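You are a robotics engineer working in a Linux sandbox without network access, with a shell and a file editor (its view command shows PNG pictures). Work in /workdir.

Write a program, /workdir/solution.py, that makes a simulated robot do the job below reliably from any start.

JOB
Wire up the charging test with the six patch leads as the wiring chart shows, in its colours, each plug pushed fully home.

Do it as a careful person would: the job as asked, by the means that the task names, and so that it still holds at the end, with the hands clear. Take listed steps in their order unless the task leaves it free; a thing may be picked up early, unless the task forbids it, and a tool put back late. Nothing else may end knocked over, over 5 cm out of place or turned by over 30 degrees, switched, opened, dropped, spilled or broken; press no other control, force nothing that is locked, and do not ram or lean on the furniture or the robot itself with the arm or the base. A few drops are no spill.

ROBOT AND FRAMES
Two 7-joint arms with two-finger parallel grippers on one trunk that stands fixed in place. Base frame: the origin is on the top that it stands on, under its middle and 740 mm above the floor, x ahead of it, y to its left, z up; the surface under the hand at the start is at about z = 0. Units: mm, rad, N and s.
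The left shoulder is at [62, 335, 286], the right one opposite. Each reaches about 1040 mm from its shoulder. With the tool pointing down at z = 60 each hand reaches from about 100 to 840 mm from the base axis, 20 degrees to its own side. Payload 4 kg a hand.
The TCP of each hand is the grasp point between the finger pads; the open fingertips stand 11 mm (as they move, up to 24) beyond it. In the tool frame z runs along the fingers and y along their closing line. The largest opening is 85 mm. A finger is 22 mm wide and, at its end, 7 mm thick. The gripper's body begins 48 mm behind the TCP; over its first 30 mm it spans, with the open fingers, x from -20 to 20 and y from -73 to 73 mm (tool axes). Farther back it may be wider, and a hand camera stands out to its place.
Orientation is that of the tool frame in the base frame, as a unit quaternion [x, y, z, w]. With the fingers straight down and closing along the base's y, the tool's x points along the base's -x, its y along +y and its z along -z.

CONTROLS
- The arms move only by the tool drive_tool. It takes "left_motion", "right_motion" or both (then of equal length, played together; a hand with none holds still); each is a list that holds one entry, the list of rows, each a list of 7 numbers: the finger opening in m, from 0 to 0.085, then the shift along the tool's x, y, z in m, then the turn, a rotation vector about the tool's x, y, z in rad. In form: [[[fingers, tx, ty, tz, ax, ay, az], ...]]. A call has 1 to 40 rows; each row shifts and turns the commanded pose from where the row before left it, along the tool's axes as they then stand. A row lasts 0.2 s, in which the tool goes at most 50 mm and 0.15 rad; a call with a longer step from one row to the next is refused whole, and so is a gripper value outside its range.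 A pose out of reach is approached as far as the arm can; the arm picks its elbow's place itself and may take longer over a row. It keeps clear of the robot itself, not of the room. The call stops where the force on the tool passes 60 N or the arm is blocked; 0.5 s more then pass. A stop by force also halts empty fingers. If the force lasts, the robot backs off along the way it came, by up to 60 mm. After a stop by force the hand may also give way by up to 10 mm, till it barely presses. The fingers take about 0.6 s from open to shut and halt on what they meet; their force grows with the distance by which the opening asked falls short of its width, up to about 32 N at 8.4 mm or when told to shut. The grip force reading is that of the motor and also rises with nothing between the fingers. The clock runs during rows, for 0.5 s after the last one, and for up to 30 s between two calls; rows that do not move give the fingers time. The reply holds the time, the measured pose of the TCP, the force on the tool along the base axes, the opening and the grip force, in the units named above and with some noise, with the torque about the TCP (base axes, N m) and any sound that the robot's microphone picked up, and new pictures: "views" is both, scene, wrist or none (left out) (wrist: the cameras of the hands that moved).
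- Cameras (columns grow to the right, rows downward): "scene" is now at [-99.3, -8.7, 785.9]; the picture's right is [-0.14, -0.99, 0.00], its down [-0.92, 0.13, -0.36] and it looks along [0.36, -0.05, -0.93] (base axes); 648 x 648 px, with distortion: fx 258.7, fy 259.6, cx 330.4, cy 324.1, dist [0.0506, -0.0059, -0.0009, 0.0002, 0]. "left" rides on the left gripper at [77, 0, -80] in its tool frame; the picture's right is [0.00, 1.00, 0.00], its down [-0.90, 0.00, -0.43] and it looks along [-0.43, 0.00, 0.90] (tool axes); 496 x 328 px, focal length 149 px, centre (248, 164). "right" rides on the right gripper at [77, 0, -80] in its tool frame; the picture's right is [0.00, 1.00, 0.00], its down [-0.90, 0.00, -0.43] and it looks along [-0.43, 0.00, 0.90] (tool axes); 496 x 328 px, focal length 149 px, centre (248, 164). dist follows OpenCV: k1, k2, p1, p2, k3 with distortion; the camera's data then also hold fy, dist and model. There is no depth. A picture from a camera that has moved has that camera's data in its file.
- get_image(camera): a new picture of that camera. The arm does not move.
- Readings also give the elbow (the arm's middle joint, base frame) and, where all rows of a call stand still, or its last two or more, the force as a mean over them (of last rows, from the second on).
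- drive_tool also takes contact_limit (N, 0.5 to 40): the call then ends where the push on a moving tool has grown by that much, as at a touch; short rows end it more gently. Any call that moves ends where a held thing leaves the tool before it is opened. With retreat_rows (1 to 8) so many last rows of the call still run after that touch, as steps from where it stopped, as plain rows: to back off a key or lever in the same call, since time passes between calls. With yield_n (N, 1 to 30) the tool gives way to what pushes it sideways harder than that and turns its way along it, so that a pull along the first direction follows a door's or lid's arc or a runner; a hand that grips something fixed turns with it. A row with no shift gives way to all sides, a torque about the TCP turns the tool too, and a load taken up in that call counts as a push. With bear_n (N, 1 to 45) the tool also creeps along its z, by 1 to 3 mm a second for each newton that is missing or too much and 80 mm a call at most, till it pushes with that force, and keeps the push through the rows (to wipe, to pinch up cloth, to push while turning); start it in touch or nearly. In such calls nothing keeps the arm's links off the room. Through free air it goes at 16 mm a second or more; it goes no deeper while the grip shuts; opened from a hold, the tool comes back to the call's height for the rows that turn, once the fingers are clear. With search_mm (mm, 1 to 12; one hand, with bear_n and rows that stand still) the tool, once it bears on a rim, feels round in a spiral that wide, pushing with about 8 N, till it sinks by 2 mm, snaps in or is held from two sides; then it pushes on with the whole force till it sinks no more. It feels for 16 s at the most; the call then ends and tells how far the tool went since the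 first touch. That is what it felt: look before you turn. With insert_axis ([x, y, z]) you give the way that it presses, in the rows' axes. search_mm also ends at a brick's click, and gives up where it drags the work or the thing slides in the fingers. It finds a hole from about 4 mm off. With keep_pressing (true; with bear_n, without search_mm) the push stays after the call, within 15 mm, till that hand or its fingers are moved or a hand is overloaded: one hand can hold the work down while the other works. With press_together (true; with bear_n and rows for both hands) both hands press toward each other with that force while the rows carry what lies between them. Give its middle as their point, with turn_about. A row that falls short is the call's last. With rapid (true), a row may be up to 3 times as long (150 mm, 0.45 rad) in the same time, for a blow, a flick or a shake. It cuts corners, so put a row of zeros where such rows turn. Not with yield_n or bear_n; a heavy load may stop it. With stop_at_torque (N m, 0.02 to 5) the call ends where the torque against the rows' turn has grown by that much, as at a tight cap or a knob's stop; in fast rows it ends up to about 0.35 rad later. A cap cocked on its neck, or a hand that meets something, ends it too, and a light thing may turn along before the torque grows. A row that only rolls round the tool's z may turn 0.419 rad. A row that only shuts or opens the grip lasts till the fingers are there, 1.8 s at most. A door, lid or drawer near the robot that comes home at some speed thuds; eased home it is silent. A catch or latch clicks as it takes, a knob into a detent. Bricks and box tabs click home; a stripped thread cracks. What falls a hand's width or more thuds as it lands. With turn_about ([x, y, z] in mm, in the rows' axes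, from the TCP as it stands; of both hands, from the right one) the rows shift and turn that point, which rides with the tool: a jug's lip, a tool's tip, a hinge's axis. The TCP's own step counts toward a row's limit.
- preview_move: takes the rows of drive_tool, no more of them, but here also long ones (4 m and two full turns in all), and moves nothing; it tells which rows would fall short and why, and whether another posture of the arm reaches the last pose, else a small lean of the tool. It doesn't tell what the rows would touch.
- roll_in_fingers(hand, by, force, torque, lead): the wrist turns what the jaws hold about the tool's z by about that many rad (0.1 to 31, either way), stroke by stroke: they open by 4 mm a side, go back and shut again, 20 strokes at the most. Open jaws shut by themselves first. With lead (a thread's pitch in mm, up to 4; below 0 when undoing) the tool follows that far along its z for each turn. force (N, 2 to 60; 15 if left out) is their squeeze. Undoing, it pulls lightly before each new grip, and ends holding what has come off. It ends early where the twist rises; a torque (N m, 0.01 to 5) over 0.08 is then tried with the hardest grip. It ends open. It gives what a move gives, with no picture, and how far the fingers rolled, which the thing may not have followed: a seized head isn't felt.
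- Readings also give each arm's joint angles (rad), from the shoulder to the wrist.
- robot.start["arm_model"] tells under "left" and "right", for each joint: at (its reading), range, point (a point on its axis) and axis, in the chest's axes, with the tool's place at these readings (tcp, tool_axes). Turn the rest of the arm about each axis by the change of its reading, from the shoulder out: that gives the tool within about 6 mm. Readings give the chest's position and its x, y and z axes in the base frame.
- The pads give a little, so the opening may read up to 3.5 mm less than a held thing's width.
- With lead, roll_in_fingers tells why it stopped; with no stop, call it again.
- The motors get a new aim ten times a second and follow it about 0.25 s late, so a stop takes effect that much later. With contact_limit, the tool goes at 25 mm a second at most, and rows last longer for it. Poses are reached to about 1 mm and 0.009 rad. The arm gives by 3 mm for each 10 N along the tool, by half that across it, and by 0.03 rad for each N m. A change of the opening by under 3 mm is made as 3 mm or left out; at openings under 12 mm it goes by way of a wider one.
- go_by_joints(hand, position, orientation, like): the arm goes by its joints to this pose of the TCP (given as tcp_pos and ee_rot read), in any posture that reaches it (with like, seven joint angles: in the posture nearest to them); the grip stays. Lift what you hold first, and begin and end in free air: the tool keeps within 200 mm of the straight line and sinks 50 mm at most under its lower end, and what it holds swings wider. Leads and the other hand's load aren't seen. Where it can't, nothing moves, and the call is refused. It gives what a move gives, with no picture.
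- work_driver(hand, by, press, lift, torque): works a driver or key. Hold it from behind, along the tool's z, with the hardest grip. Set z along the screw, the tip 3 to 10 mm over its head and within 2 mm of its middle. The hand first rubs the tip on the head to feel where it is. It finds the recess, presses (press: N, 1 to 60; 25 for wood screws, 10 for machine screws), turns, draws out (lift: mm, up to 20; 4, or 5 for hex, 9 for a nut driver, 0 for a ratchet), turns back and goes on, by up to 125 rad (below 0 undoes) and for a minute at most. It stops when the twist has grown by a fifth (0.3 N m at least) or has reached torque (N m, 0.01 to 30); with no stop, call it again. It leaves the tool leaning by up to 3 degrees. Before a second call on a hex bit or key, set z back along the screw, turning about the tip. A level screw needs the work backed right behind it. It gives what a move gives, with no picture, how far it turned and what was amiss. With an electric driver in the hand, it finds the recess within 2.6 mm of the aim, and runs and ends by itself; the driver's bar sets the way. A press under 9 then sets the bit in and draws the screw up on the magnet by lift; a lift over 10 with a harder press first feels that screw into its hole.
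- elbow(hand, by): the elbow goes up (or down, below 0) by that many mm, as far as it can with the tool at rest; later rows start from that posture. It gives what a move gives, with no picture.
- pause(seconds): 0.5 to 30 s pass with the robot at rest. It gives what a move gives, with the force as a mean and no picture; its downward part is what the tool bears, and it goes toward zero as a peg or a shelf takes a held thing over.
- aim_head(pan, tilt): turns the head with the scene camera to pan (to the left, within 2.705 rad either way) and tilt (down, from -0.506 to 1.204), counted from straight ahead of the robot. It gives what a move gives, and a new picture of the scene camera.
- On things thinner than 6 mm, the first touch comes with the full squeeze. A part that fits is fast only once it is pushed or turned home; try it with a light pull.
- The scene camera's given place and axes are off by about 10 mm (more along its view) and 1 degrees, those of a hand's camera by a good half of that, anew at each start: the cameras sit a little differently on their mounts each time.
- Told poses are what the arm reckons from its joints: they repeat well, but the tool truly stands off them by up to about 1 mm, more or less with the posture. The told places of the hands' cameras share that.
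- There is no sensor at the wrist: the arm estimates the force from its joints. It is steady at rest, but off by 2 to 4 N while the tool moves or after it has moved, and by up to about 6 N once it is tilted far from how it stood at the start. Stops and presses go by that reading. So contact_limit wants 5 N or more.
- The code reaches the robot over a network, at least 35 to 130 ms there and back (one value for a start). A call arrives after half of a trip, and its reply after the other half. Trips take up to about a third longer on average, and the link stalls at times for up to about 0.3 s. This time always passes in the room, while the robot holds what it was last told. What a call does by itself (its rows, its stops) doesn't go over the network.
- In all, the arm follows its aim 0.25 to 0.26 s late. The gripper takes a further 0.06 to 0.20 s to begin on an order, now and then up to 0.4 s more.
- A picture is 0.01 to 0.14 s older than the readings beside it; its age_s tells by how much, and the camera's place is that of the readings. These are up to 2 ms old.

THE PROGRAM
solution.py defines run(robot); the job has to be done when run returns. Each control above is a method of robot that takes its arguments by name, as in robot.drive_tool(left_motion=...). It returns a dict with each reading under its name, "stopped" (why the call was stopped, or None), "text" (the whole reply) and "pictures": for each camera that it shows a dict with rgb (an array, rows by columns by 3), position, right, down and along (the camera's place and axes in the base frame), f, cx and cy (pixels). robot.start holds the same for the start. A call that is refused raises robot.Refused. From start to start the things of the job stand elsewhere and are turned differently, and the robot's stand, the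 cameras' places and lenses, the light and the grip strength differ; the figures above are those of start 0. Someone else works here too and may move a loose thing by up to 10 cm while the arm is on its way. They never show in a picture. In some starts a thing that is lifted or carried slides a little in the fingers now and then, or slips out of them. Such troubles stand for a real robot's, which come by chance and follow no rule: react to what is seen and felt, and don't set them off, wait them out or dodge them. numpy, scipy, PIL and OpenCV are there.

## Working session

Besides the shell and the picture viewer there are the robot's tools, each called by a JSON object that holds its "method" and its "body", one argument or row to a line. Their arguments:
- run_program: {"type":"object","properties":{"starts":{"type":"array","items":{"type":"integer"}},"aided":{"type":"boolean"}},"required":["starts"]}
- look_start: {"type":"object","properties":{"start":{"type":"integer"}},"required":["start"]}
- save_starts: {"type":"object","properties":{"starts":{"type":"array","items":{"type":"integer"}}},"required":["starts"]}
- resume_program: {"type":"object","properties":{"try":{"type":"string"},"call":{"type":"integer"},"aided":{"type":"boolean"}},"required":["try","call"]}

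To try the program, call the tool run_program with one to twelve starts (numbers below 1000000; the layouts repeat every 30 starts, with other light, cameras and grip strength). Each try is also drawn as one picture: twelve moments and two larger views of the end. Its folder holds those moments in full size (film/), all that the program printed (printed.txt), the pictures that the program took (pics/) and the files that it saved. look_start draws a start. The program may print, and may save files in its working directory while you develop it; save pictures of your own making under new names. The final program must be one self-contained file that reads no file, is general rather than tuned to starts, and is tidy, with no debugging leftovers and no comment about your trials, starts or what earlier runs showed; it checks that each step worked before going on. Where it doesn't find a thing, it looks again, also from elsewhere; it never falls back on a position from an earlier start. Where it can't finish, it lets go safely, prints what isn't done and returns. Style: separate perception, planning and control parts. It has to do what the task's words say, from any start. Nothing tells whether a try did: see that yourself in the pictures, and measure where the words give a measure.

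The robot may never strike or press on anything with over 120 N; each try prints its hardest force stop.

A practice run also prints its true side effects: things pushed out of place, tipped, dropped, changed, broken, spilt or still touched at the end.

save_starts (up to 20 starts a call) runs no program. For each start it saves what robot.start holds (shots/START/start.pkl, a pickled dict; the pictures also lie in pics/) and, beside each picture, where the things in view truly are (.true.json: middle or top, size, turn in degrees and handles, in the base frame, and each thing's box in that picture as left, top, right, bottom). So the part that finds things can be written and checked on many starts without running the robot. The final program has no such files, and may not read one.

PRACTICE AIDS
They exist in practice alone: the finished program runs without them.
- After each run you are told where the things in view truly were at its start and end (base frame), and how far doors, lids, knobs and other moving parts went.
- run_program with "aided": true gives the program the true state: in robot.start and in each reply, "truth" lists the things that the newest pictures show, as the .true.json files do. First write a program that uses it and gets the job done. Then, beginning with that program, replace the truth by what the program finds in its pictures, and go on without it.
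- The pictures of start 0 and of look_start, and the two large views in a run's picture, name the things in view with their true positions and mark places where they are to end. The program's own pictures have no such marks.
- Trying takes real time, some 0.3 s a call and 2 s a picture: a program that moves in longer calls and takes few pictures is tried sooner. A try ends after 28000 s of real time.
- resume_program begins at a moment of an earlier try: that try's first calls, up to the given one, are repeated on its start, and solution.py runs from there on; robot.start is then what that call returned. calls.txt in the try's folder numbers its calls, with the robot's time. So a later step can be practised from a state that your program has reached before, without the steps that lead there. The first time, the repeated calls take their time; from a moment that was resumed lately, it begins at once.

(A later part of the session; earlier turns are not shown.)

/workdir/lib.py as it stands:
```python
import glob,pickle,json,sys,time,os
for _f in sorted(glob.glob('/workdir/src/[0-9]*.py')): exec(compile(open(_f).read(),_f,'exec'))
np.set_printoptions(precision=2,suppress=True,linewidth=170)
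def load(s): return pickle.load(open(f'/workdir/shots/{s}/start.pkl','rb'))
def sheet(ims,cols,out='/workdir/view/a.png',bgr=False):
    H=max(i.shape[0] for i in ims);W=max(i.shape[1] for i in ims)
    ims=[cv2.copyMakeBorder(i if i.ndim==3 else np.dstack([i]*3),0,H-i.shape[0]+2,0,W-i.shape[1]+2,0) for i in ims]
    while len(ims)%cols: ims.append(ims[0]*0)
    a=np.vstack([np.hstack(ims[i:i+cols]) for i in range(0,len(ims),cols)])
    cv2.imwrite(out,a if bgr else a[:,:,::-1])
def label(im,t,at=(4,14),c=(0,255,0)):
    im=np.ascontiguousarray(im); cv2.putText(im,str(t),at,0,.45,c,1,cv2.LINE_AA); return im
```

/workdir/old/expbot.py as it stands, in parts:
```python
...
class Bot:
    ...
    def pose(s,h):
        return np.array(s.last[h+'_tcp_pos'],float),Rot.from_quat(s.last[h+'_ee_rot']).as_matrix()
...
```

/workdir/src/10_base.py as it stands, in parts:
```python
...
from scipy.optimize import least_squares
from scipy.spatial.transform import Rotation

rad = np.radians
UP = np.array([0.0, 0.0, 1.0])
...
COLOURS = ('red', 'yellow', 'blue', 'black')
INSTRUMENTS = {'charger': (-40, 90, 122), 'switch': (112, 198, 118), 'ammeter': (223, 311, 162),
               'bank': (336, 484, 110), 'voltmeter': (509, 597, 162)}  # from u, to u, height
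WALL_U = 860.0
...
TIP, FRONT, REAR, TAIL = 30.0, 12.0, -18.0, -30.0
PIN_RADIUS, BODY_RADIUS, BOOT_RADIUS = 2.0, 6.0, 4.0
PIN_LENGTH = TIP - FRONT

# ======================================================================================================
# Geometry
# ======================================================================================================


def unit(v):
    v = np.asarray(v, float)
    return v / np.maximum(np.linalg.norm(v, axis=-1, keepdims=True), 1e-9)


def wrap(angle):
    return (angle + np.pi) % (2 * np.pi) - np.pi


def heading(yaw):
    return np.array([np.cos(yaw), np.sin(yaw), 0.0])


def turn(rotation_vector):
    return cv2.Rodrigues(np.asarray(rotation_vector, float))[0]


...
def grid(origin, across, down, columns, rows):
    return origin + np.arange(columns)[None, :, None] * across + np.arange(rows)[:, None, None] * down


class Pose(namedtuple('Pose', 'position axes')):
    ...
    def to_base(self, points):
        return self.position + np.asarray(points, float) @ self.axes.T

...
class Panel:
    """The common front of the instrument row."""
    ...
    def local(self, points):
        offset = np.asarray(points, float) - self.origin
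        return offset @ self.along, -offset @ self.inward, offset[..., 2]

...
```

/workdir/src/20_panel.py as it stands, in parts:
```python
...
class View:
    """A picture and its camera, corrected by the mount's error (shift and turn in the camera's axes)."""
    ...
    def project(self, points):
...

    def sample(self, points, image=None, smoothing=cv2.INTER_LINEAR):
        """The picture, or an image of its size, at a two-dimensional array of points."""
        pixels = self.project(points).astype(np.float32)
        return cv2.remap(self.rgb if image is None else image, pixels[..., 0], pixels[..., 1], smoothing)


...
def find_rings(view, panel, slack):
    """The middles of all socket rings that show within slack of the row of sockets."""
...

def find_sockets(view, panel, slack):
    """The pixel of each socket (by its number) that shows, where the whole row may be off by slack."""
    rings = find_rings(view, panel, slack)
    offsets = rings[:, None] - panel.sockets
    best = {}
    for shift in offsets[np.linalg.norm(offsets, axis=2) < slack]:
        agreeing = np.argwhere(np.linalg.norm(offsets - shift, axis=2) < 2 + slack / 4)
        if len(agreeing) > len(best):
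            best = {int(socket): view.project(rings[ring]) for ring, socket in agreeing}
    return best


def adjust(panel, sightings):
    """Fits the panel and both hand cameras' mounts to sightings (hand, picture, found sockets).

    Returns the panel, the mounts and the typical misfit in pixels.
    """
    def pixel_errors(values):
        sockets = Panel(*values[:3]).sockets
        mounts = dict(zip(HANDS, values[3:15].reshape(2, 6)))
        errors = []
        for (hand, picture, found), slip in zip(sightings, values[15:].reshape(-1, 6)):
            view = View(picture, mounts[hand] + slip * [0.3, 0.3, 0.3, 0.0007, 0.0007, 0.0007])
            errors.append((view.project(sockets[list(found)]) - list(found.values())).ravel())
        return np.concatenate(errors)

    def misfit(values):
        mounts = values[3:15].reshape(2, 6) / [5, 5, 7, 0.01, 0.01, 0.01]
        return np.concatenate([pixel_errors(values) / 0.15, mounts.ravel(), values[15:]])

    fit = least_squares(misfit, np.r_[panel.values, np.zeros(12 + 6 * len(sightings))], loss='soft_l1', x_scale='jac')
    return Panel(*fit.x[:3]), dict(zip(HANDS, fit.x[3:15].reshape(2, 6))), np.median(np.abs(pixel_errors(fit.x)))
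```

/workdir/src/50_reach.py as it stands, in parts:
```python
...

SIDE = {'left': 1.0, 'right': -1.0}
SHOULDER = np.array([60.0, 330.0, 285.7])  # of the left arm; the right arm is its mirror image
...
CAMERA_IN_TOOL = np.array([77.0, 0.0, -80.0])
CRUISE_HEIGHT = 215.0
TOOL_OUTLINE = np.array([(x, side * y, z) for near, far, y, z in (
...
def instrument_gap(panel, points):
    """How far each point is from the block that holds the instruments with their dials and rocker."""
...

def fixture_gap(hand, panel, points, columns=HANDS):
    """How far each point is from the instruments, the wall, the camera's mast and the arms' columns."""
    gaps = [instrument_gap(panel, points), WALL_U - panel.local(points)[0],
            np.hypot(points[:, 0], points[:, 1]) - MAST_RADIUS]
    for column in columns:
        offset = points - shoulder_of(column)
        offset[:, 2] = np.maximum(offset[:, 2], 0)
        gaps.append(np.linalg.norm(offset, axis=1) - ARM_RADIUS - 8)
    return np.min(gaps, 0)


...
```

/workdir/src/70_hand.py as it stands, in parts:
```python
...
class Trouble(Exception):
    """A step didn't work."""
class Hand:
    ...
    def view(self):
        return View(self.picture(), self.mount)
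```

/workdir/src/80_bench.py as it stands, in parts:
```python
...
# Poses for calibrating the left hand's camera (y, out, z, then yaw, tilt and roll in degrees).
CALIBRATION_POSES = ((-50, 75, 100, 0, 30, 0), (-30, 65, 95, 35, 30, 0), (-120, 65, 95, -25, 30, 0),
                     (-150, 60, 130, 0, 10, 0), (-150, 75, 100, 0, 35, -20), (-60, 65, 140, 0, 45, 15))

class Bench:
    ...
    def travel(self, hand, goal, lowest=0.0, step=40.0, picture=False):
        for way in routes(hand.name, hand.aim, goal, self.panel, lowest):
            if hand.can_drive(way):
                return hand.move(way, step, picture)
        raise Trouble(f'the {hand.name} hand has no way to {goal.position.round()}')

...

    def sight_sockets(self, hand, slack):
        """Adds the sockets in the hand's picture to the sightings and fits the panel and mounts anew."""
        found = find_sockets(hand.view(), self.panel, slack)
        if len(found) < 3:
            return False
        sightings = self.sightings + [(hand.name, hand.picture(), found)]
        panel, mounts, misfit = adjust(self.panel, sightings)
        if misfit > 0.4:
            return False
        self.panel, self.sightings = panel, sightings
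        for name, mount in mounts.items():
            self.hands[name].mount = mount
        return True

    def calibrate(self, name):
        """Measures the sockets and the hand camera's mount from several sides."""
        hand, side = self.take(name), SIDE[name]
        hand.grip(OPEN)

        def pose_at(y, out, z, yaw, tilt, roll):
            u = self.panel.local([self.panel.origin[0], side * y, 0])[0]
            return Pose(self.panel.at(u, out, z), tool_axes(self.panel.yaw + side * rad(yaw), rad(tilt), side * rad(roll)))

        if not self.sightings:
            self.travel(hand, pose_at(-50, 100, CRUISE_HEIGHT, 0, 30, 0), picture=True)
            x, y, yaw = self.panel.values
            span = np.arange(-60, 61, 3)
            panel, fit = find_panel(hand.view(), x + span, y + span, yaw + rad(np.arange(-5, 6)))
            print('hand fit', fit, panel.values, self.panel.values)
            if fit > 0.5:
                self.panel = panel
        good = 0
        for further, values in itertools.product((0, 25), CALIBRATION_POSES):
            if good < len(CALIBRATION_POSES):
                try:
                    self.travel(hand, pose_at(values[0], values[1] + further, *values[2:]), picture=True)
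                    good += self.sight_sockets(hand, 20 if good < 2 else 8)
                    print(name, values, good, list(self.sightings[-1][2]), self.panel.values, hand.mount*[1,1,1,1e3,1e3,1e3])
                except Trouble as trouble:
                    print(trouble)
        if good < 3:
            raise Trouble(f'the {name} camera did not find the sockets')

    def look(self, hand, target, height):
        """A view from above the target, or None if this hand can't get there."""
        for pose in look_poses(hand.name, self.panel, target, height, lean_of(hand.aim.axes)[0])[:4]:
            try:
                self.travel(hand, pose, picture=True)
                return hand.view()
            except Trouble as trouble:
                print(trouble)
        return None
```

View /workdir/view/b.png

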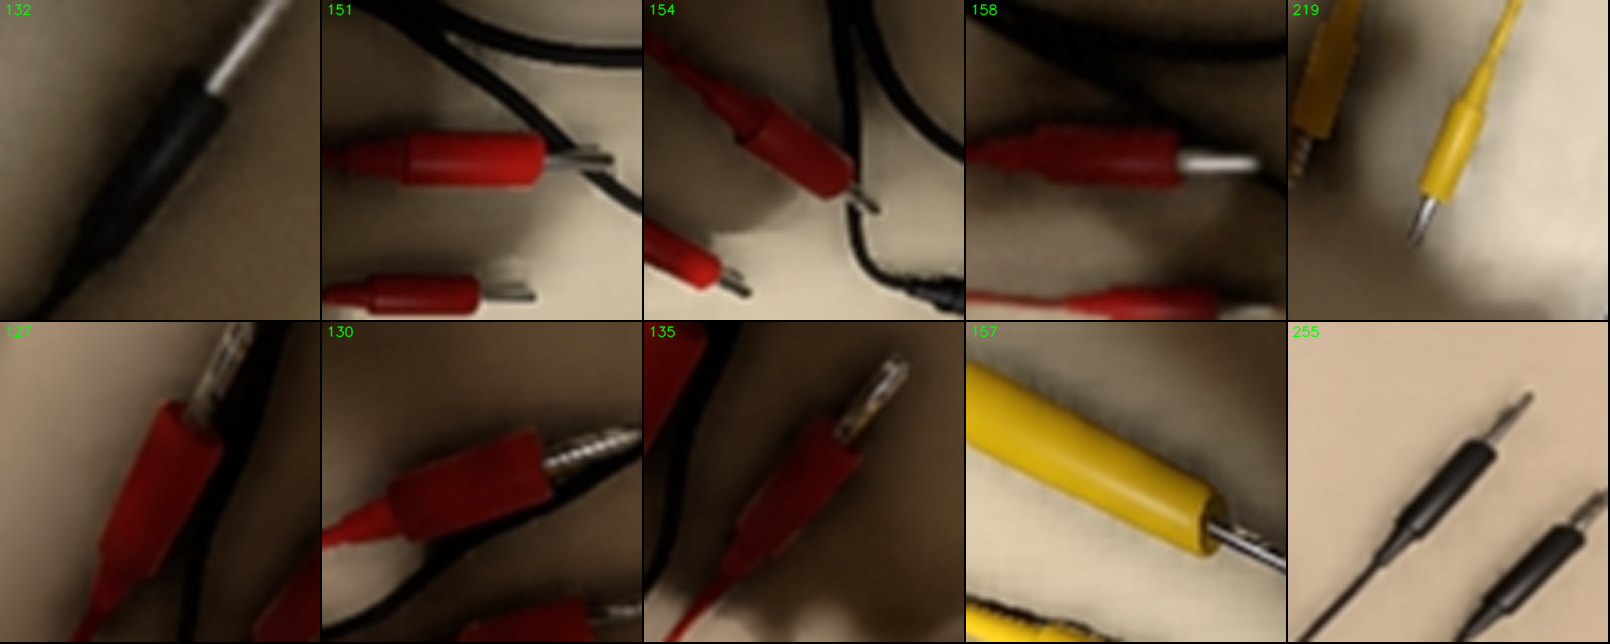

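View /workdir/view/a.png

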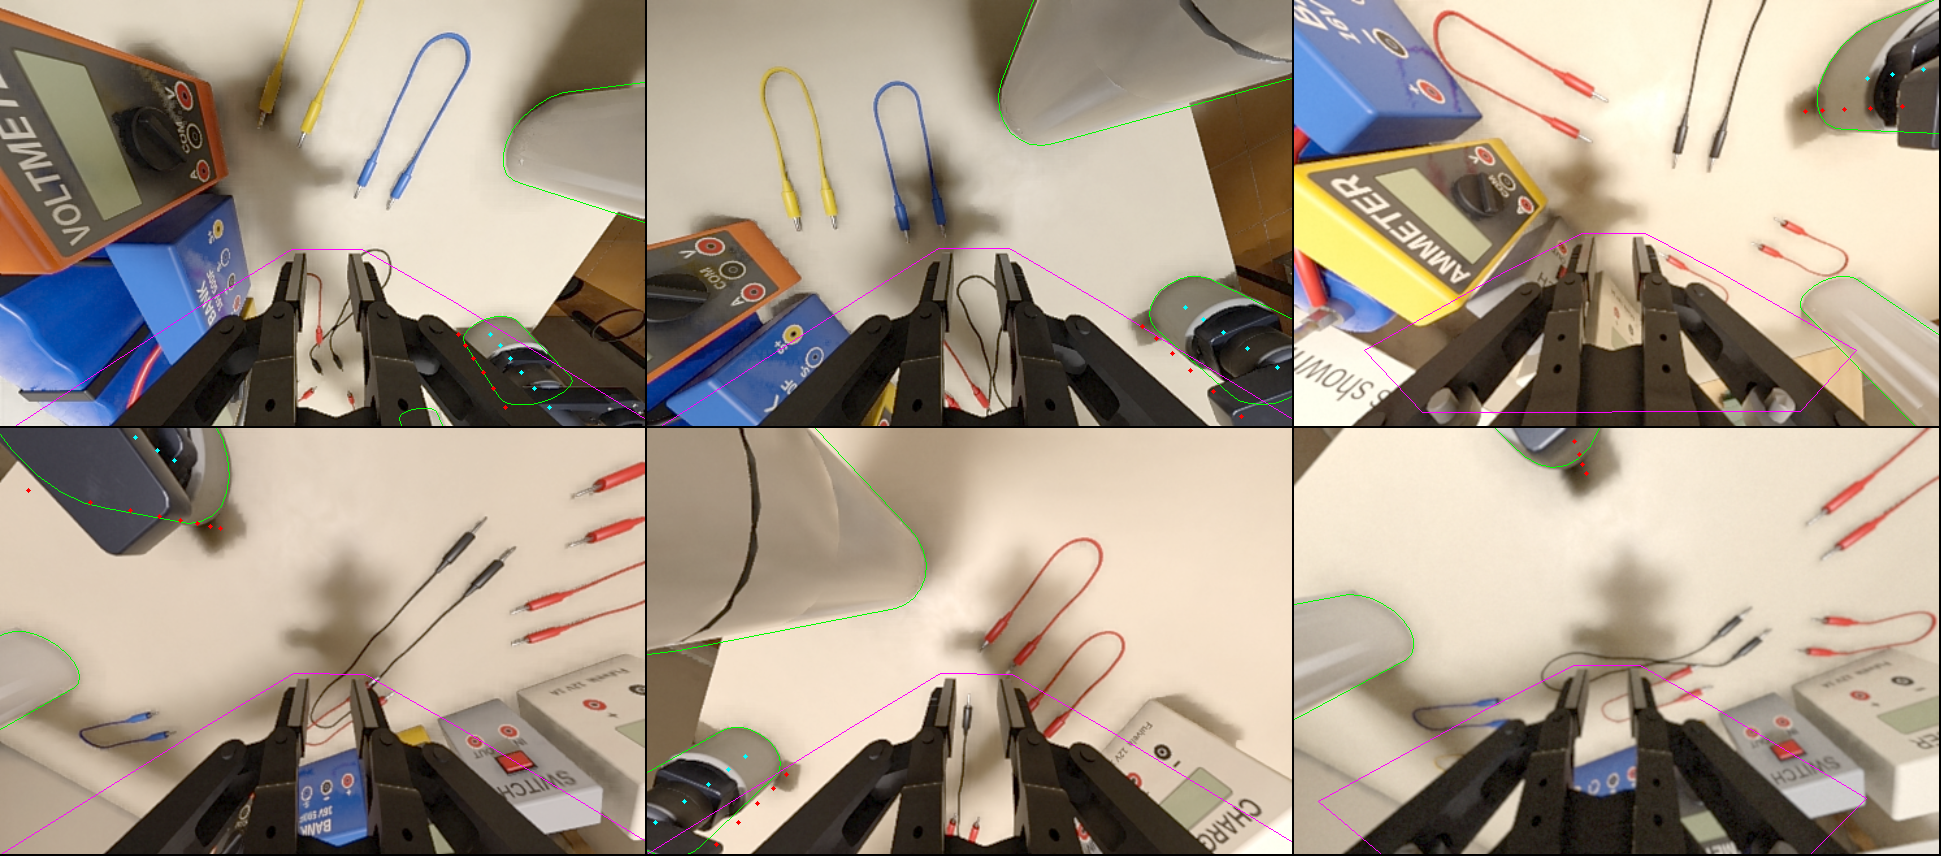

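```bash
cd /workdir; python3 - <<'EOF'
import re
s=open('src/20_panel.py').read()
a=s.index('def find_sockets');b=s.index('def adjust')
s=s[:a]+'''def find_sockets(view, panel, slack):
    """The pixel of each socket (by its number) that shows, where the row may be off by up to slack."""
    rings = find_rings(view, panel, slack)
    foot = panel.at(panel.local(view.position)[0], 0)
    tolerance = 2.0 if slack > 10 else 2.5
    best, found = 0, {}
    for depth, swing in itertools.product(np.arange(-slack, slack + 1, 2.5), np.linspace(-1, 1, 7) * slack / 700):
        moved = Panel(*(foot + depth * panel.inward + turn(swing * UP) @ (panel.origin - foot))[:2], panel.yaw + swing)
        offsets = view.cast(rings, moved.origin, moved.inward)[:, None] - moved.sockets
        shifts = offsets[(np.linalg.norm(offsets, axis=2) < slack) & (np.abs(offsets[..., 2]) < 16)]
        agreement = np.maximum(1 - (np.linalg.norm(offsets - shifts[:, None, None], axis=3) / tolerance) ** 2, 0)
        scores = agreement.sum((1, 2))
        if len(scores) and scores.max() > best:
            best = scores.max()
            found = {int(socket): view.project(rings[ring]) for ring, socket in np.argwhere(agreement[scores.argmax()])}
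    return found


'''+s[b:]
s=s.replace('''    def sample(self, points''','''    def cast(self, points, origin, normal):
        """Where the lines of sight through the points meet a plane."""
        rays = np.asarray(points, float) - self.position
        return self.position + rays * ((origin - self.position) @ normal / (rays @ normal))[..., None]

    def sample(self, points''')
open('src/20_panel.py','w').write(s)
s=open('src/80_bench.py').read()
a=s.index("        if not self.sightings:\n");b=s.index("    def look(")
s=s[:a]+'''        for values in FIRST_SIGHT_POSES:
            if not self.sightings:
                self.travel(hand, pose_at(*values), picture=True)
                self.sight_sockets(hand, slack=55, least=6)
        good = 0
        for further, (y, out, *rest) in itertools.product((0, 25), CALIBRATION_POSES if self.sightings else ()):
            if good < len(CALIBRATION_POSES):
                try:
                    self.travel(hand, pose_at(y, out + further, *rest), picture=True)
                except Trouble:
                    continue
                good += self.sight_sockets(hand, *((20, 5) if good < 3 else (8, 3)))
        if good < 3:
            raise Trouble(f'the {name} camera did not find the sockets')

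'''+s[b:]
s=s.replace('def sight_sockets(self, hand, slack):','def sight_sockets(self, hand, slack, least):').replace('if len(found) < 3:','if len(found) < least:')
s=s.replace('''CALIBRATION_POSES = ((-50, 75, 100, 0, 30, 0), (-30, 65, 95, 35, 30, 0), (-120, 65, 95, -25, 30, 0),
                     (-150, 60, 130, 0, 10, 0), (-150, 75, 100, 0, 35, -20), (-60, 65, 140, 0, 45, 15))''','''FIRST_SIGHT_POSES = ((-50, 100, 150, 0, 40, 0), (-120, 90, 130, 0, 35, 0), (0, 85, 170, 15, 35, 0))
CALIBRATION_POSES = ((-50, 75, 100, 0, 30, 0), (-60, 65, 140, 0, 45, 15), (-120, 60, 130, 0, 10, 0),
                     (-30, 65, 95, 35, 30, 0), (-120, 65, 95, -25, 30, 0), (-150, 75, 100, 0, 35, -20))''')
open('src/80_bench.py','w').write(s)
s=open('src/10_base.py').read()
s=s.replace("PIN_RADIUS, BODY_RADIUS, BOOT_RADIUS = 2.0, 6.0, 4.0","PIN_RADIUS, BODY_RADIUS, BOOT_RADIUS, CORD_RADIUS = 2.0, 6.0, 4.5, 1.8")
s=s.replace("PIN_LENGTH = TIP - FRONT\n","""PIN_LENGTH = TIP - FRONT
CORD_LENGTH = {'red': 235.0, 'yellow': 235.0, 'blue': 235.0, 'black': 560.0}

# The robot. The right arm is the mirror image of the left one.
SIDE = {'left': 1.0, 'right': -1.0}
SHOULDER = np.array([60.0, 330.0, 285.7])
UPPER_ARM, FOREARM, WRIST_TO_TCP = 420.8, 314.4, 309.5
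ARM_RADIUS, MAST_RADIUS, MAST_FOOT_RADIUS, MAST_FOOT_HEIGHT = 48.0, 25.0, 70.0, 145.0
CAMERA_IN_TOOL = np.array([77.0, 0.0, -80.0])
""")
open('src/10_base.py','w').write(s)
s=open('src/50_reach.py').read()
a=s.index("SIDE = {");b=s.index("CRUISE_HEIGHT =")
s=s[:a]+s[b:]
s=s.replace('''    gaps = [instrument_gap(panel, points), WALL_U - panel.local(points)[0],
            np.hypot(points[:, 0], points[:, 1]) - MAST_RADIUS]''','''    from_mast = np.hypot(points[:, 0], points[:, 1])
    gaps = [instrument_gap(panel, points), WALL_U - panel.local(points)[0], from_mast - MAST_RADIUS,
            np.maximum(from_mast - MAST_FOOT_RADIUS, points[:, 2] - MAST_FOOT_HEIGHT)]''').replace('fixture_gap(hand, panel,','fixture_gap(panel,')
open('src/50_reach.py','w').write(s)
EOF
cat > src/30_leads.py <<'EOF'

# ======================================================================================================
# Perception: leads on the bench
# ======================================================================================================

X_STEP, Y_STEP = np.eye(3)[:2]
# By what share each colour darkens the bench in red, green and blue.
DARKENING = np.array([[0.12, 0.80, 0.72], [0.04, 0.18, 0.78], [0.80, 0.48, 0.06], [0.80, 0.78, 0.72]], np.float32)
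FINGER_OUTLINE = np.array([(x, side * y, z) for x, y, z in ((11, 23, 25), (18, 38, -15), (20, 68, -56), (-20, 68, -56))
                           for side in (-1, 1)], float)


class Plug(namedtuple('Plug', 'colour centre yaw score')):
    """A plug that lies on the bench with its pin toward yaw."""

    def at(self, along, across=0.0):
        along, across = (np.asarray(v, float)[..., None] for v in (along, across))
        return self.centre + along * heading(self.yaw) + across * heading(self.yaw + np.pi / 2)


Lead = namedtuple('Lead', 'colour plugs cord')


def pillar(x, y, radius, height):
    angles = np.linspace(0, 2 * np.pi, 20)
    return np.array([(x + radius * np.cos(a), y + radius * np.sin(a), z) for a in angles for z in (0, height)])


def hidden_by(view, solid, points):
    """Which of the points, all at one height, lie behind or within a convex solid as the camera sees it."""
    height = points[0, 0, 2]
    solid = solid.copy()
    solid[:, 2] = np.minimum(solid[:, 2], height + 0.8 * (view.position[2] - height))
    outline = view.cast(solid, height * UP, UP) - points[0, 0]
    mask = np.zeros(points.shape[:2], np.uint8)
    cv2.fillConvexPoly(mask, cv2.convexHull(np.round(outline[:, 1::-1]).astype(np.int32)), 1)
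    return mask > 0


def sharpness(view, pose, panel, points):
    """With how many pixels a millimetre of the bench shows at each point; 0 where it doesn't show."""
    in_picture = np.zeros(view.rgb.shape[:2], np.uint8)
    in_picture[2:-2, 2:-2] = 1
    fingers = view.project(pose.to_base(FINGER_OUTLINE))
    fingers = np.vstack([fingers, fingers + [0, 400]])
    cv2.fillConvexPoly(in_picture, cv2.convexHull(fingers.astype(np.int32)), 0)
    rays = points - view.position
    depth = rays @ view.axes[:, 2]
    u, out, _ = panel.local(points)
    shows = (view.sample(points, in_picture, cv2.INTER_NEAREST) > 0) & (depth > 20)
    shows &= ((out > 3) | (u < -50) | (u > 610)) & (out > -60) & (u > -285) & (u < WALL_U) & (points[..., 0] > -45)
    solids = [pillar(0, 0, ARM_RADIUS + 5, 100), pillar(-20, 0, 95, MAST_FOOT_HEIGHT).clip([-150, -42, 85], [75, 42, 150])]
    solids += [pillar(SHOULDER[0], side * SHOULDER[1], ARM_RADIUS + 4, 330) for side in (-1, 1)]
    for first, last, height in INSTRUMENTS.values():
        solids.append(np.array([panel.at(a, b, c) for a in (first - 3, last + 3) for b in (2, -60) for c in (0, height + 2)]))
        if height > 150:
            solids.append(np.array([panel.at(a, b, c) for a in (first + 20, last - 20) for b in (15, 0) for c in (70, 116)]))
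    for solid in solids:
        shows &= ~hidden_by(view, solid, points)
    fineness = view.focal[0] * -rays[..., 2] / (np.maximum(depth, 20) * np.linalg.norm(rays, axis=2))
    return np.where(shows & (fineness > 0.3), fineness, 0).astype(np.float32)


def colour_cover(image, shows, size=21):
    """How much of each pixel each lead colour covers, against the surroundings within size pixels."""
    image = image.astype(np.float32)
    disc = cv2.getStructuringElement(cv2.MORPH_ELLIPSE, (size, size))
    shown = shows.astype(np.float32)
    smooth = cv2.GaussianBlur(image * shown[..., None], (0, 0), 1.5) / (cv2.GaussianBlur(shown, (0, 0), 1.5)[..., None] + 1e-4)
    widened = cv2.dilate(smooth * shown[..., None], disc)
    widened[~shows] = 255
    darker = 1 - (image + 6) / (cv2.erode(widened, disc) + 6)
    darker -= np.median(darker[shows], 0) if shows.any() else 0
    hue = unit(DARKENING - 0.45 * DARKENING.mean(1, keepdims=True))
    likeness = (darker - 0.45 * darker.mean(2, keepdims=True)) @ hue.T
    amount = darker @ (DARKENING / (DARKENING ** 2).sum(1, keepdims=True)).T
    lead = (likeness - np.sort(likeness, 2)[..., -2:].mean(2, keepdims=True)) / (np.abs(likeness).max(2, keepdims=True) + 0.02)
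    return (np.clip(amount, 0, 1) * np.clip(0.5 + 15 * lead, 0, 1) * shown[..., None]).astype(np.float32)


class Ground:
    """A top view of part of the bench at one height, a pixel for each millimetre: the cover of each colour."""

    def __init__(self, corner, size):
        self.corner = np.array(corner, float)
        self.cover = np.zeros((*size, len(COLOURS)), np.float32)
        self.sharpness = np.zeros(size, np.float32)

    def add(self, view, pose, panel):
        """Takes over what the view shows about as well as it is known, or better."""
        middle = (view.position - self.corner)[:2].astype(int)
        low, high = np.maximum(middle - 420, 0), np.minimum(middle + 420, self.sharpness.shape)
        window = np.s_[low[0]:high[0], low[1]:high[1]]
        points = grid(self.corner + [*low, 0], Y_STEP, X_STEP, *(high - low)[::-1])
        fineness = sharpness(view, pose, panel, points)
        cover = colour_cover(view.sample(points, smoothing=cv2.INTER_CUBIC), fineness > 0)
        better = fineness > 0.85 * self.sharpness[window]
        self.cover[window][better], self.sharpness[window][better] = cover[better], fineness[better]

    def read(self, image, points):
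        cells = (np.asarray(points, float) - self.corner).astype(np.float32)
        flat = cells.reshape(-1, 3)
        flat = np.vstack([flat, np.zeros((-len(flat) % 256, 3), np.float32)]).reshape(-1, 256, 3)
        values = cv2.remap(image, flat[..., 1], flat[..., 0], cv2.INTER_LINEAR)
        return values.reshape(-1, *image.shape[2:])[:cells.size // 3].reshape(cells.shape[:-1] + image.shape[2:])

    def layer(self, colour):
        return np.ascontiguousarray(self.cover[..., COLOURS.index(colour)])

    def points_of(self, mask):
        return self.corner + np.pad(np.argwhere(mask), ((0, 0), (0, 1)))


def plug_pattern():
    """Places (along, across) on and round a plug, by part."""
    def block(along, across):
        return np.array(list(itertools.product(along, across)), float)
    flank = np.arange(REAR - 6, FRONT + 1, 4)
    return {'body': block(np.arange(REAR + 2, FRONT, 3), (-4, -2, 0, 2, 4)), 'boot': block((-20, -23, -26), (-1, 1)),
            'cord': block((-30, -33, -36), (0,)), 'left': block(flank, (9, 11)), 'right': block(flank, (-9, -11)),
            'ahead': block((FRONT + 3, FRONT + 5, FRONT + 8), (-5, -3.5, 3.5, 5)),
            'neck': block((-26, -29, -32), (-6, 6))}


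def plug_scores(ground, layer, centres, yaws):
    """How much like a plug the layer looks for each pair of a centre and a yaw (near 1 for a clean one)."""
    ahead = np.stack([np.cos(yaws), np.sin(yaws), 0 * yaws], -1)[:, None]
    aside = np.cross(UP, ahead)
    part = {name: ground.read(layer, centres[:, None] + places[:, :1] * ahead + places[:, 1:] * aside).mean(1)
            for name, places in plug_pattern().items()}
    return (part['body'] + 0.2 * part['boot'] + 0.1 * part['cord'] - 0.35 * (part['left'] + part['right'])
            - 0.45 * part['ahead'] - 0.2 * part['neck']) / 1.15


def find_plugs(ground, colour, least=0.42):
    """The plugs of this colour that lie on the ground, the clearest first."""
    layer = ground.layer(colour)
    thickness = cv2.GaussianBlur(layer, (0, 0), 3.5)
    seeds = ground.points_of((thickness > 0.42) & (thickness >= cv2.dilate(thickness, np.ones((7, 7)))))
    coarse = np.array(list(itertools.product(np.arange(-12, 10, 3.0), (-2, 0, 2), rad(np.arange(0, 360, 12)))))
    fine = np.array(list(itertools.product(np.arange(-2, 2.1, 1), np.arange(-1.5, 1.6, 0.75), rad(np.arange(-8, 9, 2)))))
    found = []
    for seed in seeds:
        plug = Plug(colour, seed, 0.0, 0.0)
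        for trials in (coarse, fine):
            yaws = plug.yaw + trials[:, 2]
            ahead = np.stack([np.cos(yaws), np.sin(yaws), 0 * yaws], -1)
            centres = plug.centre + trials[:, :1] * ahead + trials[:, 1:2] * np.cross(UP, ahead)
            scores = plug_scores(ground, layer, centres, yaws)
            best = scores.argmax()
            plug = Plug(colour, np.r_[centres[best, :2], BODY_RADIUS], wrap(yaws[best]), scores[best])
        found.append(plug)
    plugs = []
    for plug in sorted(found, key=lambda plug: -plug.score):
        body = plug.at([REAR, -8, 2, FRONT - 2])
        if plug.score > least and all(gap_between(body, other.at(np.arange(TAIL, FRONT, 3))) > 8 for other in plugs):
            plugs.append(plug)
    return plugs


def gap_between(points, others):
    """The least distance, seen from above, between two sets of points."""
    if not len(points) or not len(others):
        return np.inf
    return cKDTree(others[:, :2]).query(points[:, :2])[0].min()


def trace_cord(ground, plug, ends):
    """Follows the plug's cord; for each of the ends (plugs) how well it leads there, and its course."""
    step, bends, width = 4.0, np.array([-0.42, -0.26, -0.12, 0, 0.12, 0.26, 0.42]), 400
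    own = ground.layer(plug.colour)
    layer = np.maximum(np.minimum(cv2.GaussianBlur(own, (0, 0), 0.8) / 0.45, 1),
                       np.where(ground.sharpness > 0, 0.6 * (ground.cover.sum(2) - own), 0.55)).astype(np.float32)
    length = CORD_LENGTH[plug.colour]
    courses = plug.at(TAIL)[None, None]
    angles, costs = np.array([plug.yaw + np.pi]), np.zeros(1)
    best = [(np.inf, None)] * len(ends)
    for count in range(1, int(1.15 * length / step)):
        parents = np.repeat(np.arange(len(angles)), len(bends))
        angles = (angles[:, None] + bends).ravel()
        places = courses[parents, -1] + step * np.stack([np.cos(angles), np.sin(angles), 0 * angles], 1)
        costs = (costs[:, None] + 2.5 * bends ** 2).ravel() + 1 - ground.read(layer, places)
        order = np.argsort(costs)
        cells = np.round(np.c_[places[:, :2] / 1.5, wrap(angles) / 0.15]).astype(np.int64) @ [1 << 24, 1 << 10, 1]
        kept = order[np.sort(np.unique(cells[order], return_index=True)[1])[:width]]
        angles, costs = angles[kept], costs[kept]
        courses = np.concatenate([courses[parents[kept]], places[kept, None]], 1)
        for index, end in enumerate(ends):
            totals = (costs + (np.linalg.norm(courses[:, -1] - end.at(TAIL), axis=1) / 4) ** 2
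                      + 3 * wrap(angles - end.yaw) ** 2 + ((count * step - length) / (0.06 * length)) ** 2)
            if totals.min() < best[index][0]:
                best[index] = (totals.min(), courses[totals.argmin()])
    return [(cost * step / length, course) for cost, course in best]


def find_leads(ground, colour, count):
    """Up to count whole leads of this colour, and the plugs that are left over."""
    plugs = find_plugs(ground, colour)[:2 * count + 3]
    links = {}
    for first, plug in enumerate(plugs[:-1]):
        for second, (cost, course) in enumerate(trace_cord(ground, plug, plugs[first + 1:]), first + 1):
            if cost < 0.5:
                links[first, second] = (1 - cost + 0.3 * (plug.score + plugs[second].score), course)
    choices = [choice for size in range(count + 1) for choice in itertools.combinations(links, size)
               if len(set(itertools.chain(*choice))) == 2 * size]
    chosen = max(choices, key=lambda choice: sum(links[pair][0] for pair in choice))
    leads = [Lead(colour, (plugs[a], plugs[b]), links[a, b][1]) for a, b in chosen]
    return leads, [plug for index, plug in enumerate(plugs) if not any(index in pair for pair in chosen)]

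EOF
sed -i 's/^from scipy.spatial.transform import Rotation/from scipy.spatial import cKDTree\nfrom scipy.spatial.transform import Rotation/' src/10_base.py
cat >> lib.py <<'EOF'
PAL=np.array([[255,40,40],[255,230,0],[60,120,255],[255,255,255]],np.float32)
def draw_ground(g,leads=(),singles=(),crop=None):
    im=np.clip(g.cover@PAL+(g.sharpness>0)[...,None]*np.array([30,30,30])+(g.sharpness>.45)[...,None]*15,0,255).astype('u1')
    px=lambda p:np.round((np.asarray(p)-g.corner)[...,1::-1]).astype(np.int32)
    for l in leads:
        if l.cord is not None: cv2.polylines(im,[px(l.cord[::3])+[0,5]],False,(0,200,0),1)
    for p,c in [(p,(0,255,0)) for l in leads for p in l.plugs]+[(p,(255,0,255)) for p in singles]:
        cv2.polylines(im,[px(p.at([REAR,FRONT,TIP,FRONT,REAR],[8,8,0,-8,-8]))],True,c,1)
    im=np.ascontiguousarray(im[::-1,::-1])
    for p in [p for l in leads for p in l.plugs]+list(singles):
        q=np.array(im.shape[1::-1])-px(p.centre)
        cv2.putText(im,'%d'%(p.score*100),(int(q[0])-8,int(q[1])-9),0,.35,(0,255,255))
    return im
EOF
cat > t.py <<'EOF'
from lib import *
ims=[]
for s in (1,3,17):
    L=pickle.load(open(f'runs/014_start{s}/log.pkl','rb'));P=Panel(*L['panel'])
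    g=Ground([-45,P.origin[1]-WALL_U,4],(520,1150));t=time.time()
    for name,pic,p,R,_ in L['views']: g.add(View(pic,L['mounts'][name]),Pose(p,R),P)
    t1=time.time();leads=[];singles=[]
    for c in COLOURS:
        a,b=find_leads(g,c,3 if c=='red' else 1);leads+=a;singles+=b
    print(s,t1-t,time.time()-t1,[(l.colour,len(l.cord)*4-4) for l in leads])
    ims.append(draw_ground(g,leads,singles))
    for name,pic,found in L['sightings'][:6]:
        print([len(find_sockets(View(pic),Panel(*(P.values+d)),55)) and sorted(find_sockets(View(pic),Panel(*(P.values+d)),55)) for d in ([35,20,.03],[-35,-25,-.03])],sorted(find_sockets(View(pic,L['mounts'][name]),P,8)))
sheet(ims,1)
EOF
python3 t.py
```

```text
1 0.9901347160339355 0.8957467079162598 [('red', 244), ('red', 240), ('red', 240), ('yellow', 236), ('blue', 244)]
[[3, 4, 5, 6, 7], [0, 1, 3, 4, 5, 7, 8]] [0, 1, 3, 4, 5, 6, 7, 8, 9]
[[1, 2, 3, 4], [1, 2, 3]] [1, 2, 3, 4, 8]
[[0, 2, 3, 4], [0, 2, 3, 4]] [0, 2, 3, 4, 5]
[[0], [0, 2, 3]] [0, 2, 3, 5]
[[0, 1, 2, 3, 4, 5, 6], [0, 1, 2, 3, 4, 5, 6]] [0, 1, 2, 3, 4, 5, 6]
[[4, 5, 6, 7, 8, 9, 10], [0, 1, 2, 3, 4, 5, 7, 8, 9, 10]] [0, 1, 2, 3, 4, 5, 6, 7, 8, 9, 10, 11, 12]
3 0.9970018863677979 0.5957257747650146 [('red', 240), ('red', 240), ('red', 244), ('yellow', 236), ('blue', 236)]
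[[0, 1, 3, 4, 5, 6, 7, 8, 9], [0, 1, 3, 4, 5, 6, 7, 8]] [0, 1, 3, 4, 5, 6, 7, 8, 9]
[[0, 1, 3, 6, 8], [0, 1, 3]] [0, 1, 3, 6, 8]
[[2, 3, 4], [2, 3]] [2, 3, 4, 5]
[[0, 2, 3, 4], [0, 2, 3, 4]] [0, 2, 3, 4]
[[2, 3, 4, 5, 6, 7, 8, 9, 10], [0, 1, 2, 3, 4, 5, 6, 7, 8, 9, 10]] [0, 1, 2, 3, 4, 5, 6, 7, 8, 9, 10, 11]
[[4, 5, 6, 7, 8, 9, 10], [4, 5, 6, 7, 8, 9, 10]] [0, 1, 4, 5, 6, 7, 8, 9, 10]
17 1.029965877532959 0.9071452617645264 [('red', 240), ('red', 236), ('red', 244), ('yellow', 248), ('blue', 240), ('black', 556)]
[[2, 3, 7, 8], [5, 7, 8, 9, 10]] [1, 2, 3, 5, 7, 8, 9, 10, 11, 12]
[[5, 10], [2, 8]] [3, 4, 5, 8, 9, 10]
[[0, 1, 2], [4, 5, 6, 7]] [0, 1, 2, 3, 4, 5, 6, 7]
[[3, 4, 6, 7, 8], [4, 5, 6, 7, 8, 9, 10]] [1, 2, 3, 4, 5, 6, 7, 8, 9, 10, 11, 12, 13]
[[7, 8, 9, 10, 11], [7, 8, 9, 10, 11, 12]] [0, 1, 2, 3, 5, 7, 8, 9, 10, 11, 12, 13]
[[3, 4, 5, 7], [3, 4, 5, 7]] [3, 4, 5, 7, 10, 11]
```

View /workdir/view/a.png

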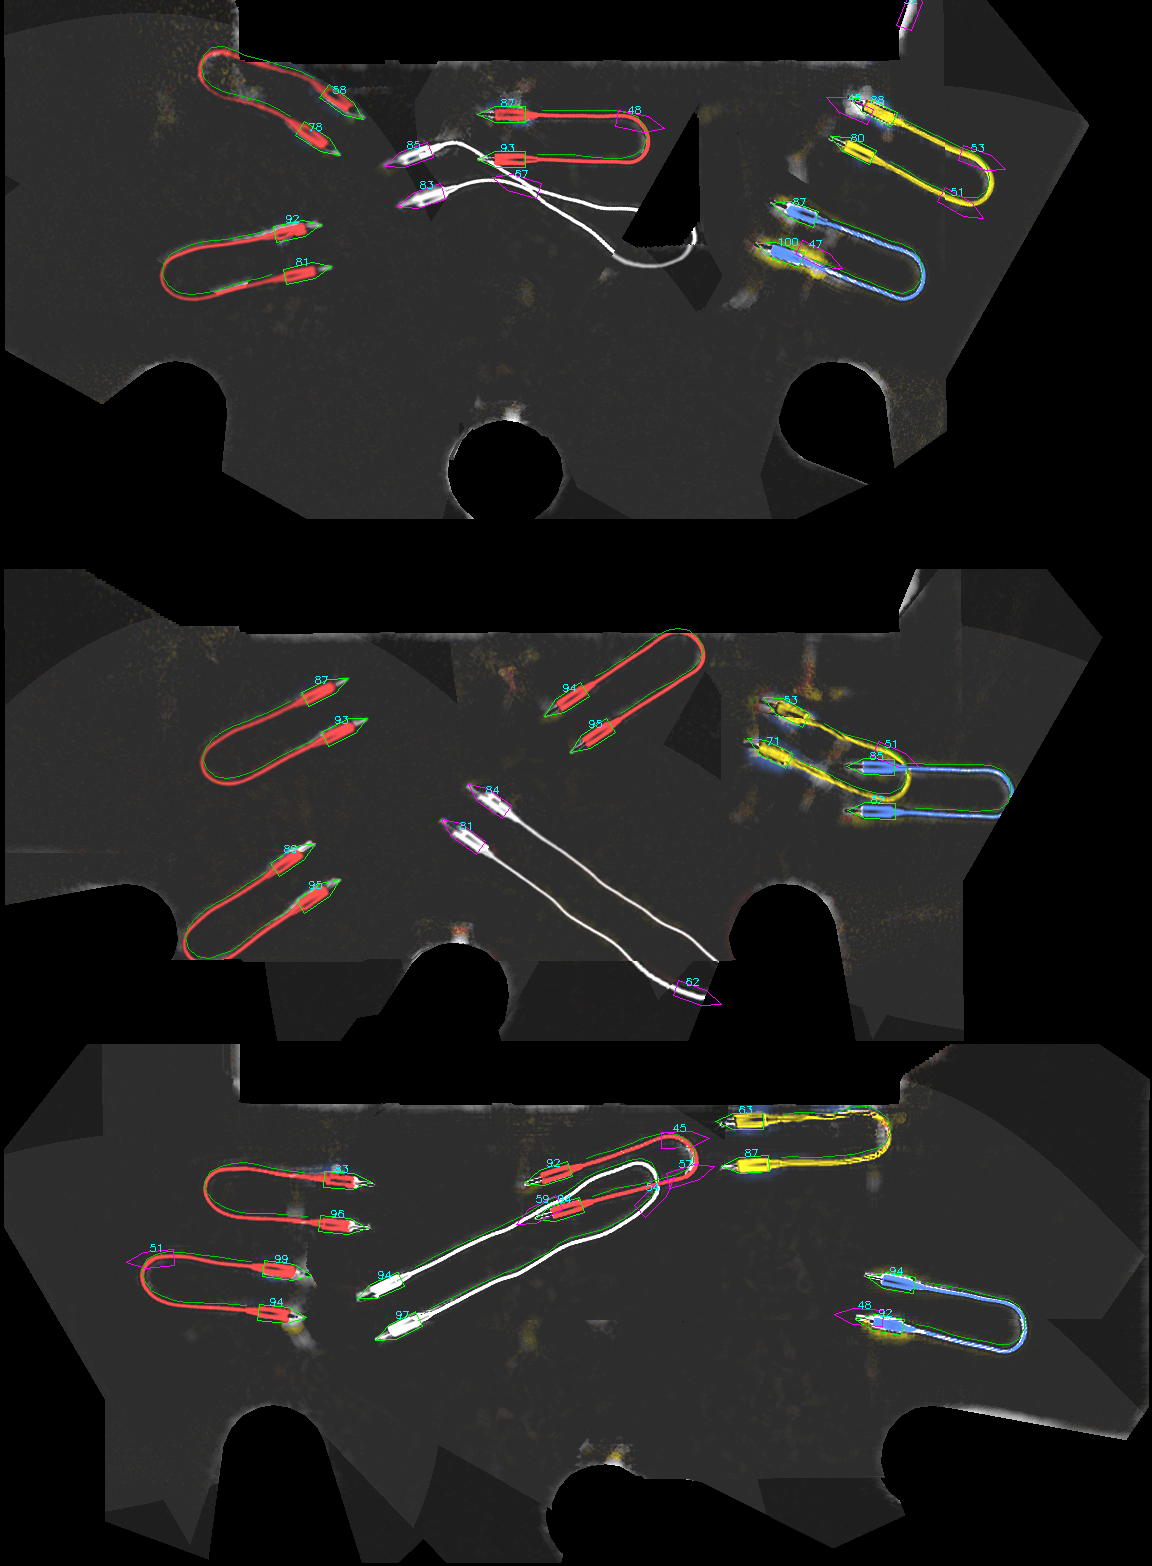

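```bash
cd /workdir; python3 - <<'EOF'
s=open('src/30_leads.py').read()
a=s.index('def colour_cover');b=s.index('class Ground')
s=s[:a]+'''def blur_within(image, mask, sigma):
    """The image smoothed from the pixels of the mask alone, and how much of them there is about."""
    weight = cv2.GaussianBlur(mask.astype(np.float32), (0, 0), sigma)[..., None]
    return cv2.GaussianBlur(image * mask[..., None], (0, 0), sigma) / (weight + 1e-6), weight


def bare_bench(image, shows):
    """The image with everything narrow that lies on the bench painted over, but with its shadows."""
    smooth = blur_within(image, shows, 1.0)[0]
    dimmest = (smooth / np.median(image[shows], 0)).min(2) * shows
    disc = cv2.getStructuringElement(cv2.MORPH_ELLIPSE, (23, 23))
    around = cv2.erode(np.where(shows, cv2.dilate(dimmest, disc), 9).astype(np.float32), disc)
    bare = shows & (cv2.dilate(((dimmest < 0.72 * around) & shows).astype(np.uint8), np.ones((5, 5))) == 0)
    (near, weight), (far, _) = blur_within(image, bare, 3.5), blur_within(image, bare, 10)
    share = np.clip(weight / 0.15, 0, 1)
    return share * near + (1 - share) * far


def colour_cover(image, shows):
    """How much of each pixel of a top view each lead colour covers."""
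    if not shows.any():
        return np.zeros((*shows.shape, len(COLOURS)), np.float32)
    image = image.astype(np.float32) + 6
    ratio = image / (bare_bench(image, shows) + 1e-3)
    darker = 1 - ratio / np.maximum(ratio.max(2, keepdims=True), 1)
    hue = unit(DARKENING - 0.45 * DARKENING.mean(1, keepdims=True))
    likeness = (darker - 0.45 * darker.mean(2, keepdims=True)) @ hue.T
    amount = darker @ (DARKENING / (DARKENING ** 2).sum(1, keepdims=True)).T
    ahead = (likeness - np.sort(likeness, 2)[..., -2:].mean(2, keepdims=True)) / (np.abs(likeness).max(2, keepdims=True) + 0.02)
    return (np.clip(amount, 0, 1) * np.clip(0.5 + 15 * ahead, 0, 1) * shows[..., None]).astype(np.float32)


'''+s[b:]
a=s.index('def plug_pattern');b=s.index('def find_plugs')
s=s[:a]+'''def plug_scores(ground, layer, centres, yaws):
    """How much like a plug the layer looks for each pair of a centre and a yaw (near 1 for a clean one)."""
    ahead = np.stack([np.cos(yaws), np.sin(yaws), 0 * yaws], -1)[:, None]
    aside = np.cross(UP, ahead)

    def cover(along, across):
        places = np.array(list(itertools.product(along, across)), float)
        return ground.read(layer, centres[:, None] + places[:, :1] * ahead + places[:, 1:] * aside).mean(1)

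    quarters = [cover(along, side * np.array([2.5, 4.3])) for along in ((-16, -12, -8, -5), (-1, 2, 6, 10)) for side in (-1, 1)]
    body = 0.5 * np.mean(quarters, 0) + 0.5 * np.min(quarters, 0)
    return (body + 0.2 * cover((-20, -23, -26), (-1, 1)) + 0.1 * cover((-30, -33, -36), (0,))
            - 0.7 * cover(np.arange(REAR - 6, FRONT + 1, 5), (-11, -9, 9, 11))
            - 0.45 * cover(FRONT + np.array([3, 5, 8]), (-5, -3.5, 3.5, 5)) - 0.2 * cover((-26, -29, -32), (-6, 6))) / 1.15


'''+s[b:]
s=s.replace('''            if cost < 0.5:
                links[first, second] = (1 - cost + 0.3 * (plug.score + plugs[second].score), course)''','''            if cost < 0.45 or count == 1 and colour != 'red':
                links[first, second] = (1 - min(cost, 0.6) + 0.5 * (plug.score + plugs[second].score), course)''')
s+='''
def plug_outlines(centre, axis):
    """Points round the ends of the plug's pin, body and boot."""
    aside = unit(np.cross(UP, axis))
    angles = np.linspace(0, 2 * np.pi, 24, endpoint=False)[:, None]
    circle = np.cos(angles) * aside + np.sin(angles) * np.cross(axis, aside)
    return [np.vstack([centre + along * axis + radius * circle for along, radius in ends]) for ends in (
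        ((TIP, 0.6 * PIN_RADIUS), (TIP - 1.5, PIN_RADIUS), (FRONT, PIN_RADIUS)),
        ((FRONT, BODY_RADIUS), (REAR, BODY_RADIUS)), ((REAR, BOOT_RADIUS), (TAIL, CORD_RADIUS)))]


def silhouette(outlines, size, blur):
    """How much of each pixel the convex outlines (columns and rows) cover."""
    finer = 6
    image = np.zeros((size[0] * finer, size[1] * finer), np.uint8)
    for outline in outlines:
        corners = np.round(((outline + 0.5) * finer - 0.5) * 16).astype(np.int32)
        cv2.fillConvexPoly(image, cv2.convexHull(corners), 255, cv2.LINE_8, 4)
    return cv2.GaussianBlur(cv2.resize(image.astype(np.float32) / 255, size[::-1], interpolation=cv2.INTER_AREA), (0, 0), blur)


def descend(cost, start, steps, rounds=4):
    """The values near start with the least cost, by steps that are halved in each round."""
    best, least = np.array(start, float), cost(np.array(start, float))
    for scale in 0.5 ** np.arange(rounds):
        for _ in range(12):
            trials = [best + sign * scale * step for step in steps for sign in (-1, 1)]
            costs = [cost(trial) for trial in trials]
            if min(costs) >= least:
                break
            best, least = trials[int(np.argmin(costs))], min(costs)
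    return best, least


def measure_plug(view, ground, plug):
    """The plug's place refined by fitting its outline to a ground that was made from this view alone."""
    points = grid(plug.at(-40, -20), heading(plug.yaw), heading(plug.yaw + np.pi / 2), 70, 41)
    on_ground = view.cast(points, ground.corner, UP)
    cover = ground.read(ground.layer(plug.colour), on_ground)
    covered = 1 - np.clip(ground.read(ground.cover, on_ground).sum(2) - cover, 0, 1)
    weight = covered * (ground.read(ground.sharpness, on_ground) > 0.2)
    weight[:, :12] = 0
    if plug.colour == 'black':
        weight[17:24, 50:] = 0
    frame = np.stack([heading(plug.yaw), heading(plug.yaw + np.pi / 2)], 1)

    def misfit(values):
        outlines = plug_outlines(plug.at(*values[:2]), heading(plug.yaw + values[2]))[1:]
        shape = silhouette([(view.cast(outline, plug.centre, UP) - points[0, 0]) @ frame for outline in outlines], cover.shape, 1.0)
        gain = np.clip((weight * shape * cover).sum() / ((weight * shape * shape).sum() + 1e-6), 0.5, 1.2)
        return (weight * (cover - gain * shape) ** 2).sum()

    values, _ = descend(misfit, np.zeros(3), np.diag([1.6, 1.2, 0.06]))
    return plug._replace(centre=plug.at(*values[:2]), yaw=wrap(plug.yaw + values[2]))

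'''
open('src/30_leads.py','w').write(s)
s=open('src/10_base.py').read()
s=s.replace("2.0, 6.0, 4.5, 1.8","2.0, 6.0, 4.5, 2.2").replace("235.0","240.0")
open('src/10_base.py','w').write(s)
EOF
cat > t.py <<'EOF'
from lib import *
ims=[]
for s in (1,3,17):
    L=pickle.load(open(f'runs/014_start{s}/log.pkl','rb'));P=Panel(*L['panel'])
    g=Ground([-45,P.origin[1]-WALL_U,4],(520,1150));t=time.time()
    for name,pic,p,R,_ in L['views']: g.add(View(pic,L['mounts'][name]),Pose(p,R),P)
    t1=time.time();leads=[];singles=[]
    for c in COLOURS:
        a,b=find_leads(g,c,3 if c=='red' else 1);leads+=a;singles+=b
    print(s,t1-t,time.time()-t1,[(l.colour,len(l.cord)*4-4) for l in leads])
    ims.append(draw_ground(g,leads,singles)[20:440])
    E={}
    for name,pic,p,R,tr in L['views']:
        v=View(pic,L['mounts'][name]);T=[np.array(t['centre']) for t in tr if 'plug' in t['name']]
        g=Ground([*(v.position[:2]-150),6],(300,300));g.add(v,Pose(p,R),P)
        for c in COLOURS:
            for pl in find_plugs(g,c,.6):
                m=measure_plug(v,g,pl);t=min(T,key=lambda t:np.linalg.norm(t-m.centre))
                e=m.centre-t
                if np.linalg.norm(e)<10: E.setdefault(c,[]).append((round(e@heading(m.yaw),1),round(e@heading(m.yaw+np.pi/2),1),round(np.degrees(wrap(m.yaw-pl.yaw)),1)))
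    for c in E: print('  ',c,' '.join('%.1f/%.1f/%.0f'%e for e in E[c]))
sheet(ims,1)
EOF
python3 t.py
```

```text
1 1.1390361785888672 0.7564811706542969 [('red', 248), ('red', 244), ('red', 248), ('yellow', 240), ('blue', 248), ('black', 56)]
   yellow -0.4/-0.5/0 0.1/0.2/0
   red 0.1/-0.1/-0 -0.1/0.1/0 -1.1/0.1/2 -2.0/0.1/0 -0.8/-0.6/-2 -1.3/-0.2/0
   black 0.2/-0.1/0 -0.4/-0.6/0
3 1.1264896392822266 0.4536585807800293 [('red', 244), ('red', 240), ('red', 248), ('yellow', 244), ('blue', 240), ('black', 20)]
   yellow 0.3/-0.0/-1 1.5/-1.8/1 0.2/0.9/4 -2.2/1.3/0
   red -0.7/0.1/0 -0.5/0.0/0 -1.0/-0.7/0 -0.4/-0.6/-1 -0.6/-0.1/1 -0.7/0.0/0 -1.1/0.0/0 -0.8/-0.4/0
   black -0.2/-0.2/0 -0.1/-1.2/0 -0.6/1.3/0 -0.4/0.6/1
17 1.0837557315826416 0.5939619541168213 [('red', 248), ('red', 240), ('red', 240), ('yellow', 248), ('blue', 244), ('black', 556)]
   yellow -0.6/-0.1/0 -0.8/-0.3/3
   red 0.4/-0.0/-0 -0.3/-0.5/0 -0.4/0.7/0 -0.9/0.0/1 -2.3/-0.1/-0 -8.7/1.7/-1 -0.3/-0.3/0 0.7/0.1/0
   black -3.9/-0.5/-1 -0.1/-0.4/0 0.7/-0.4/-1
```

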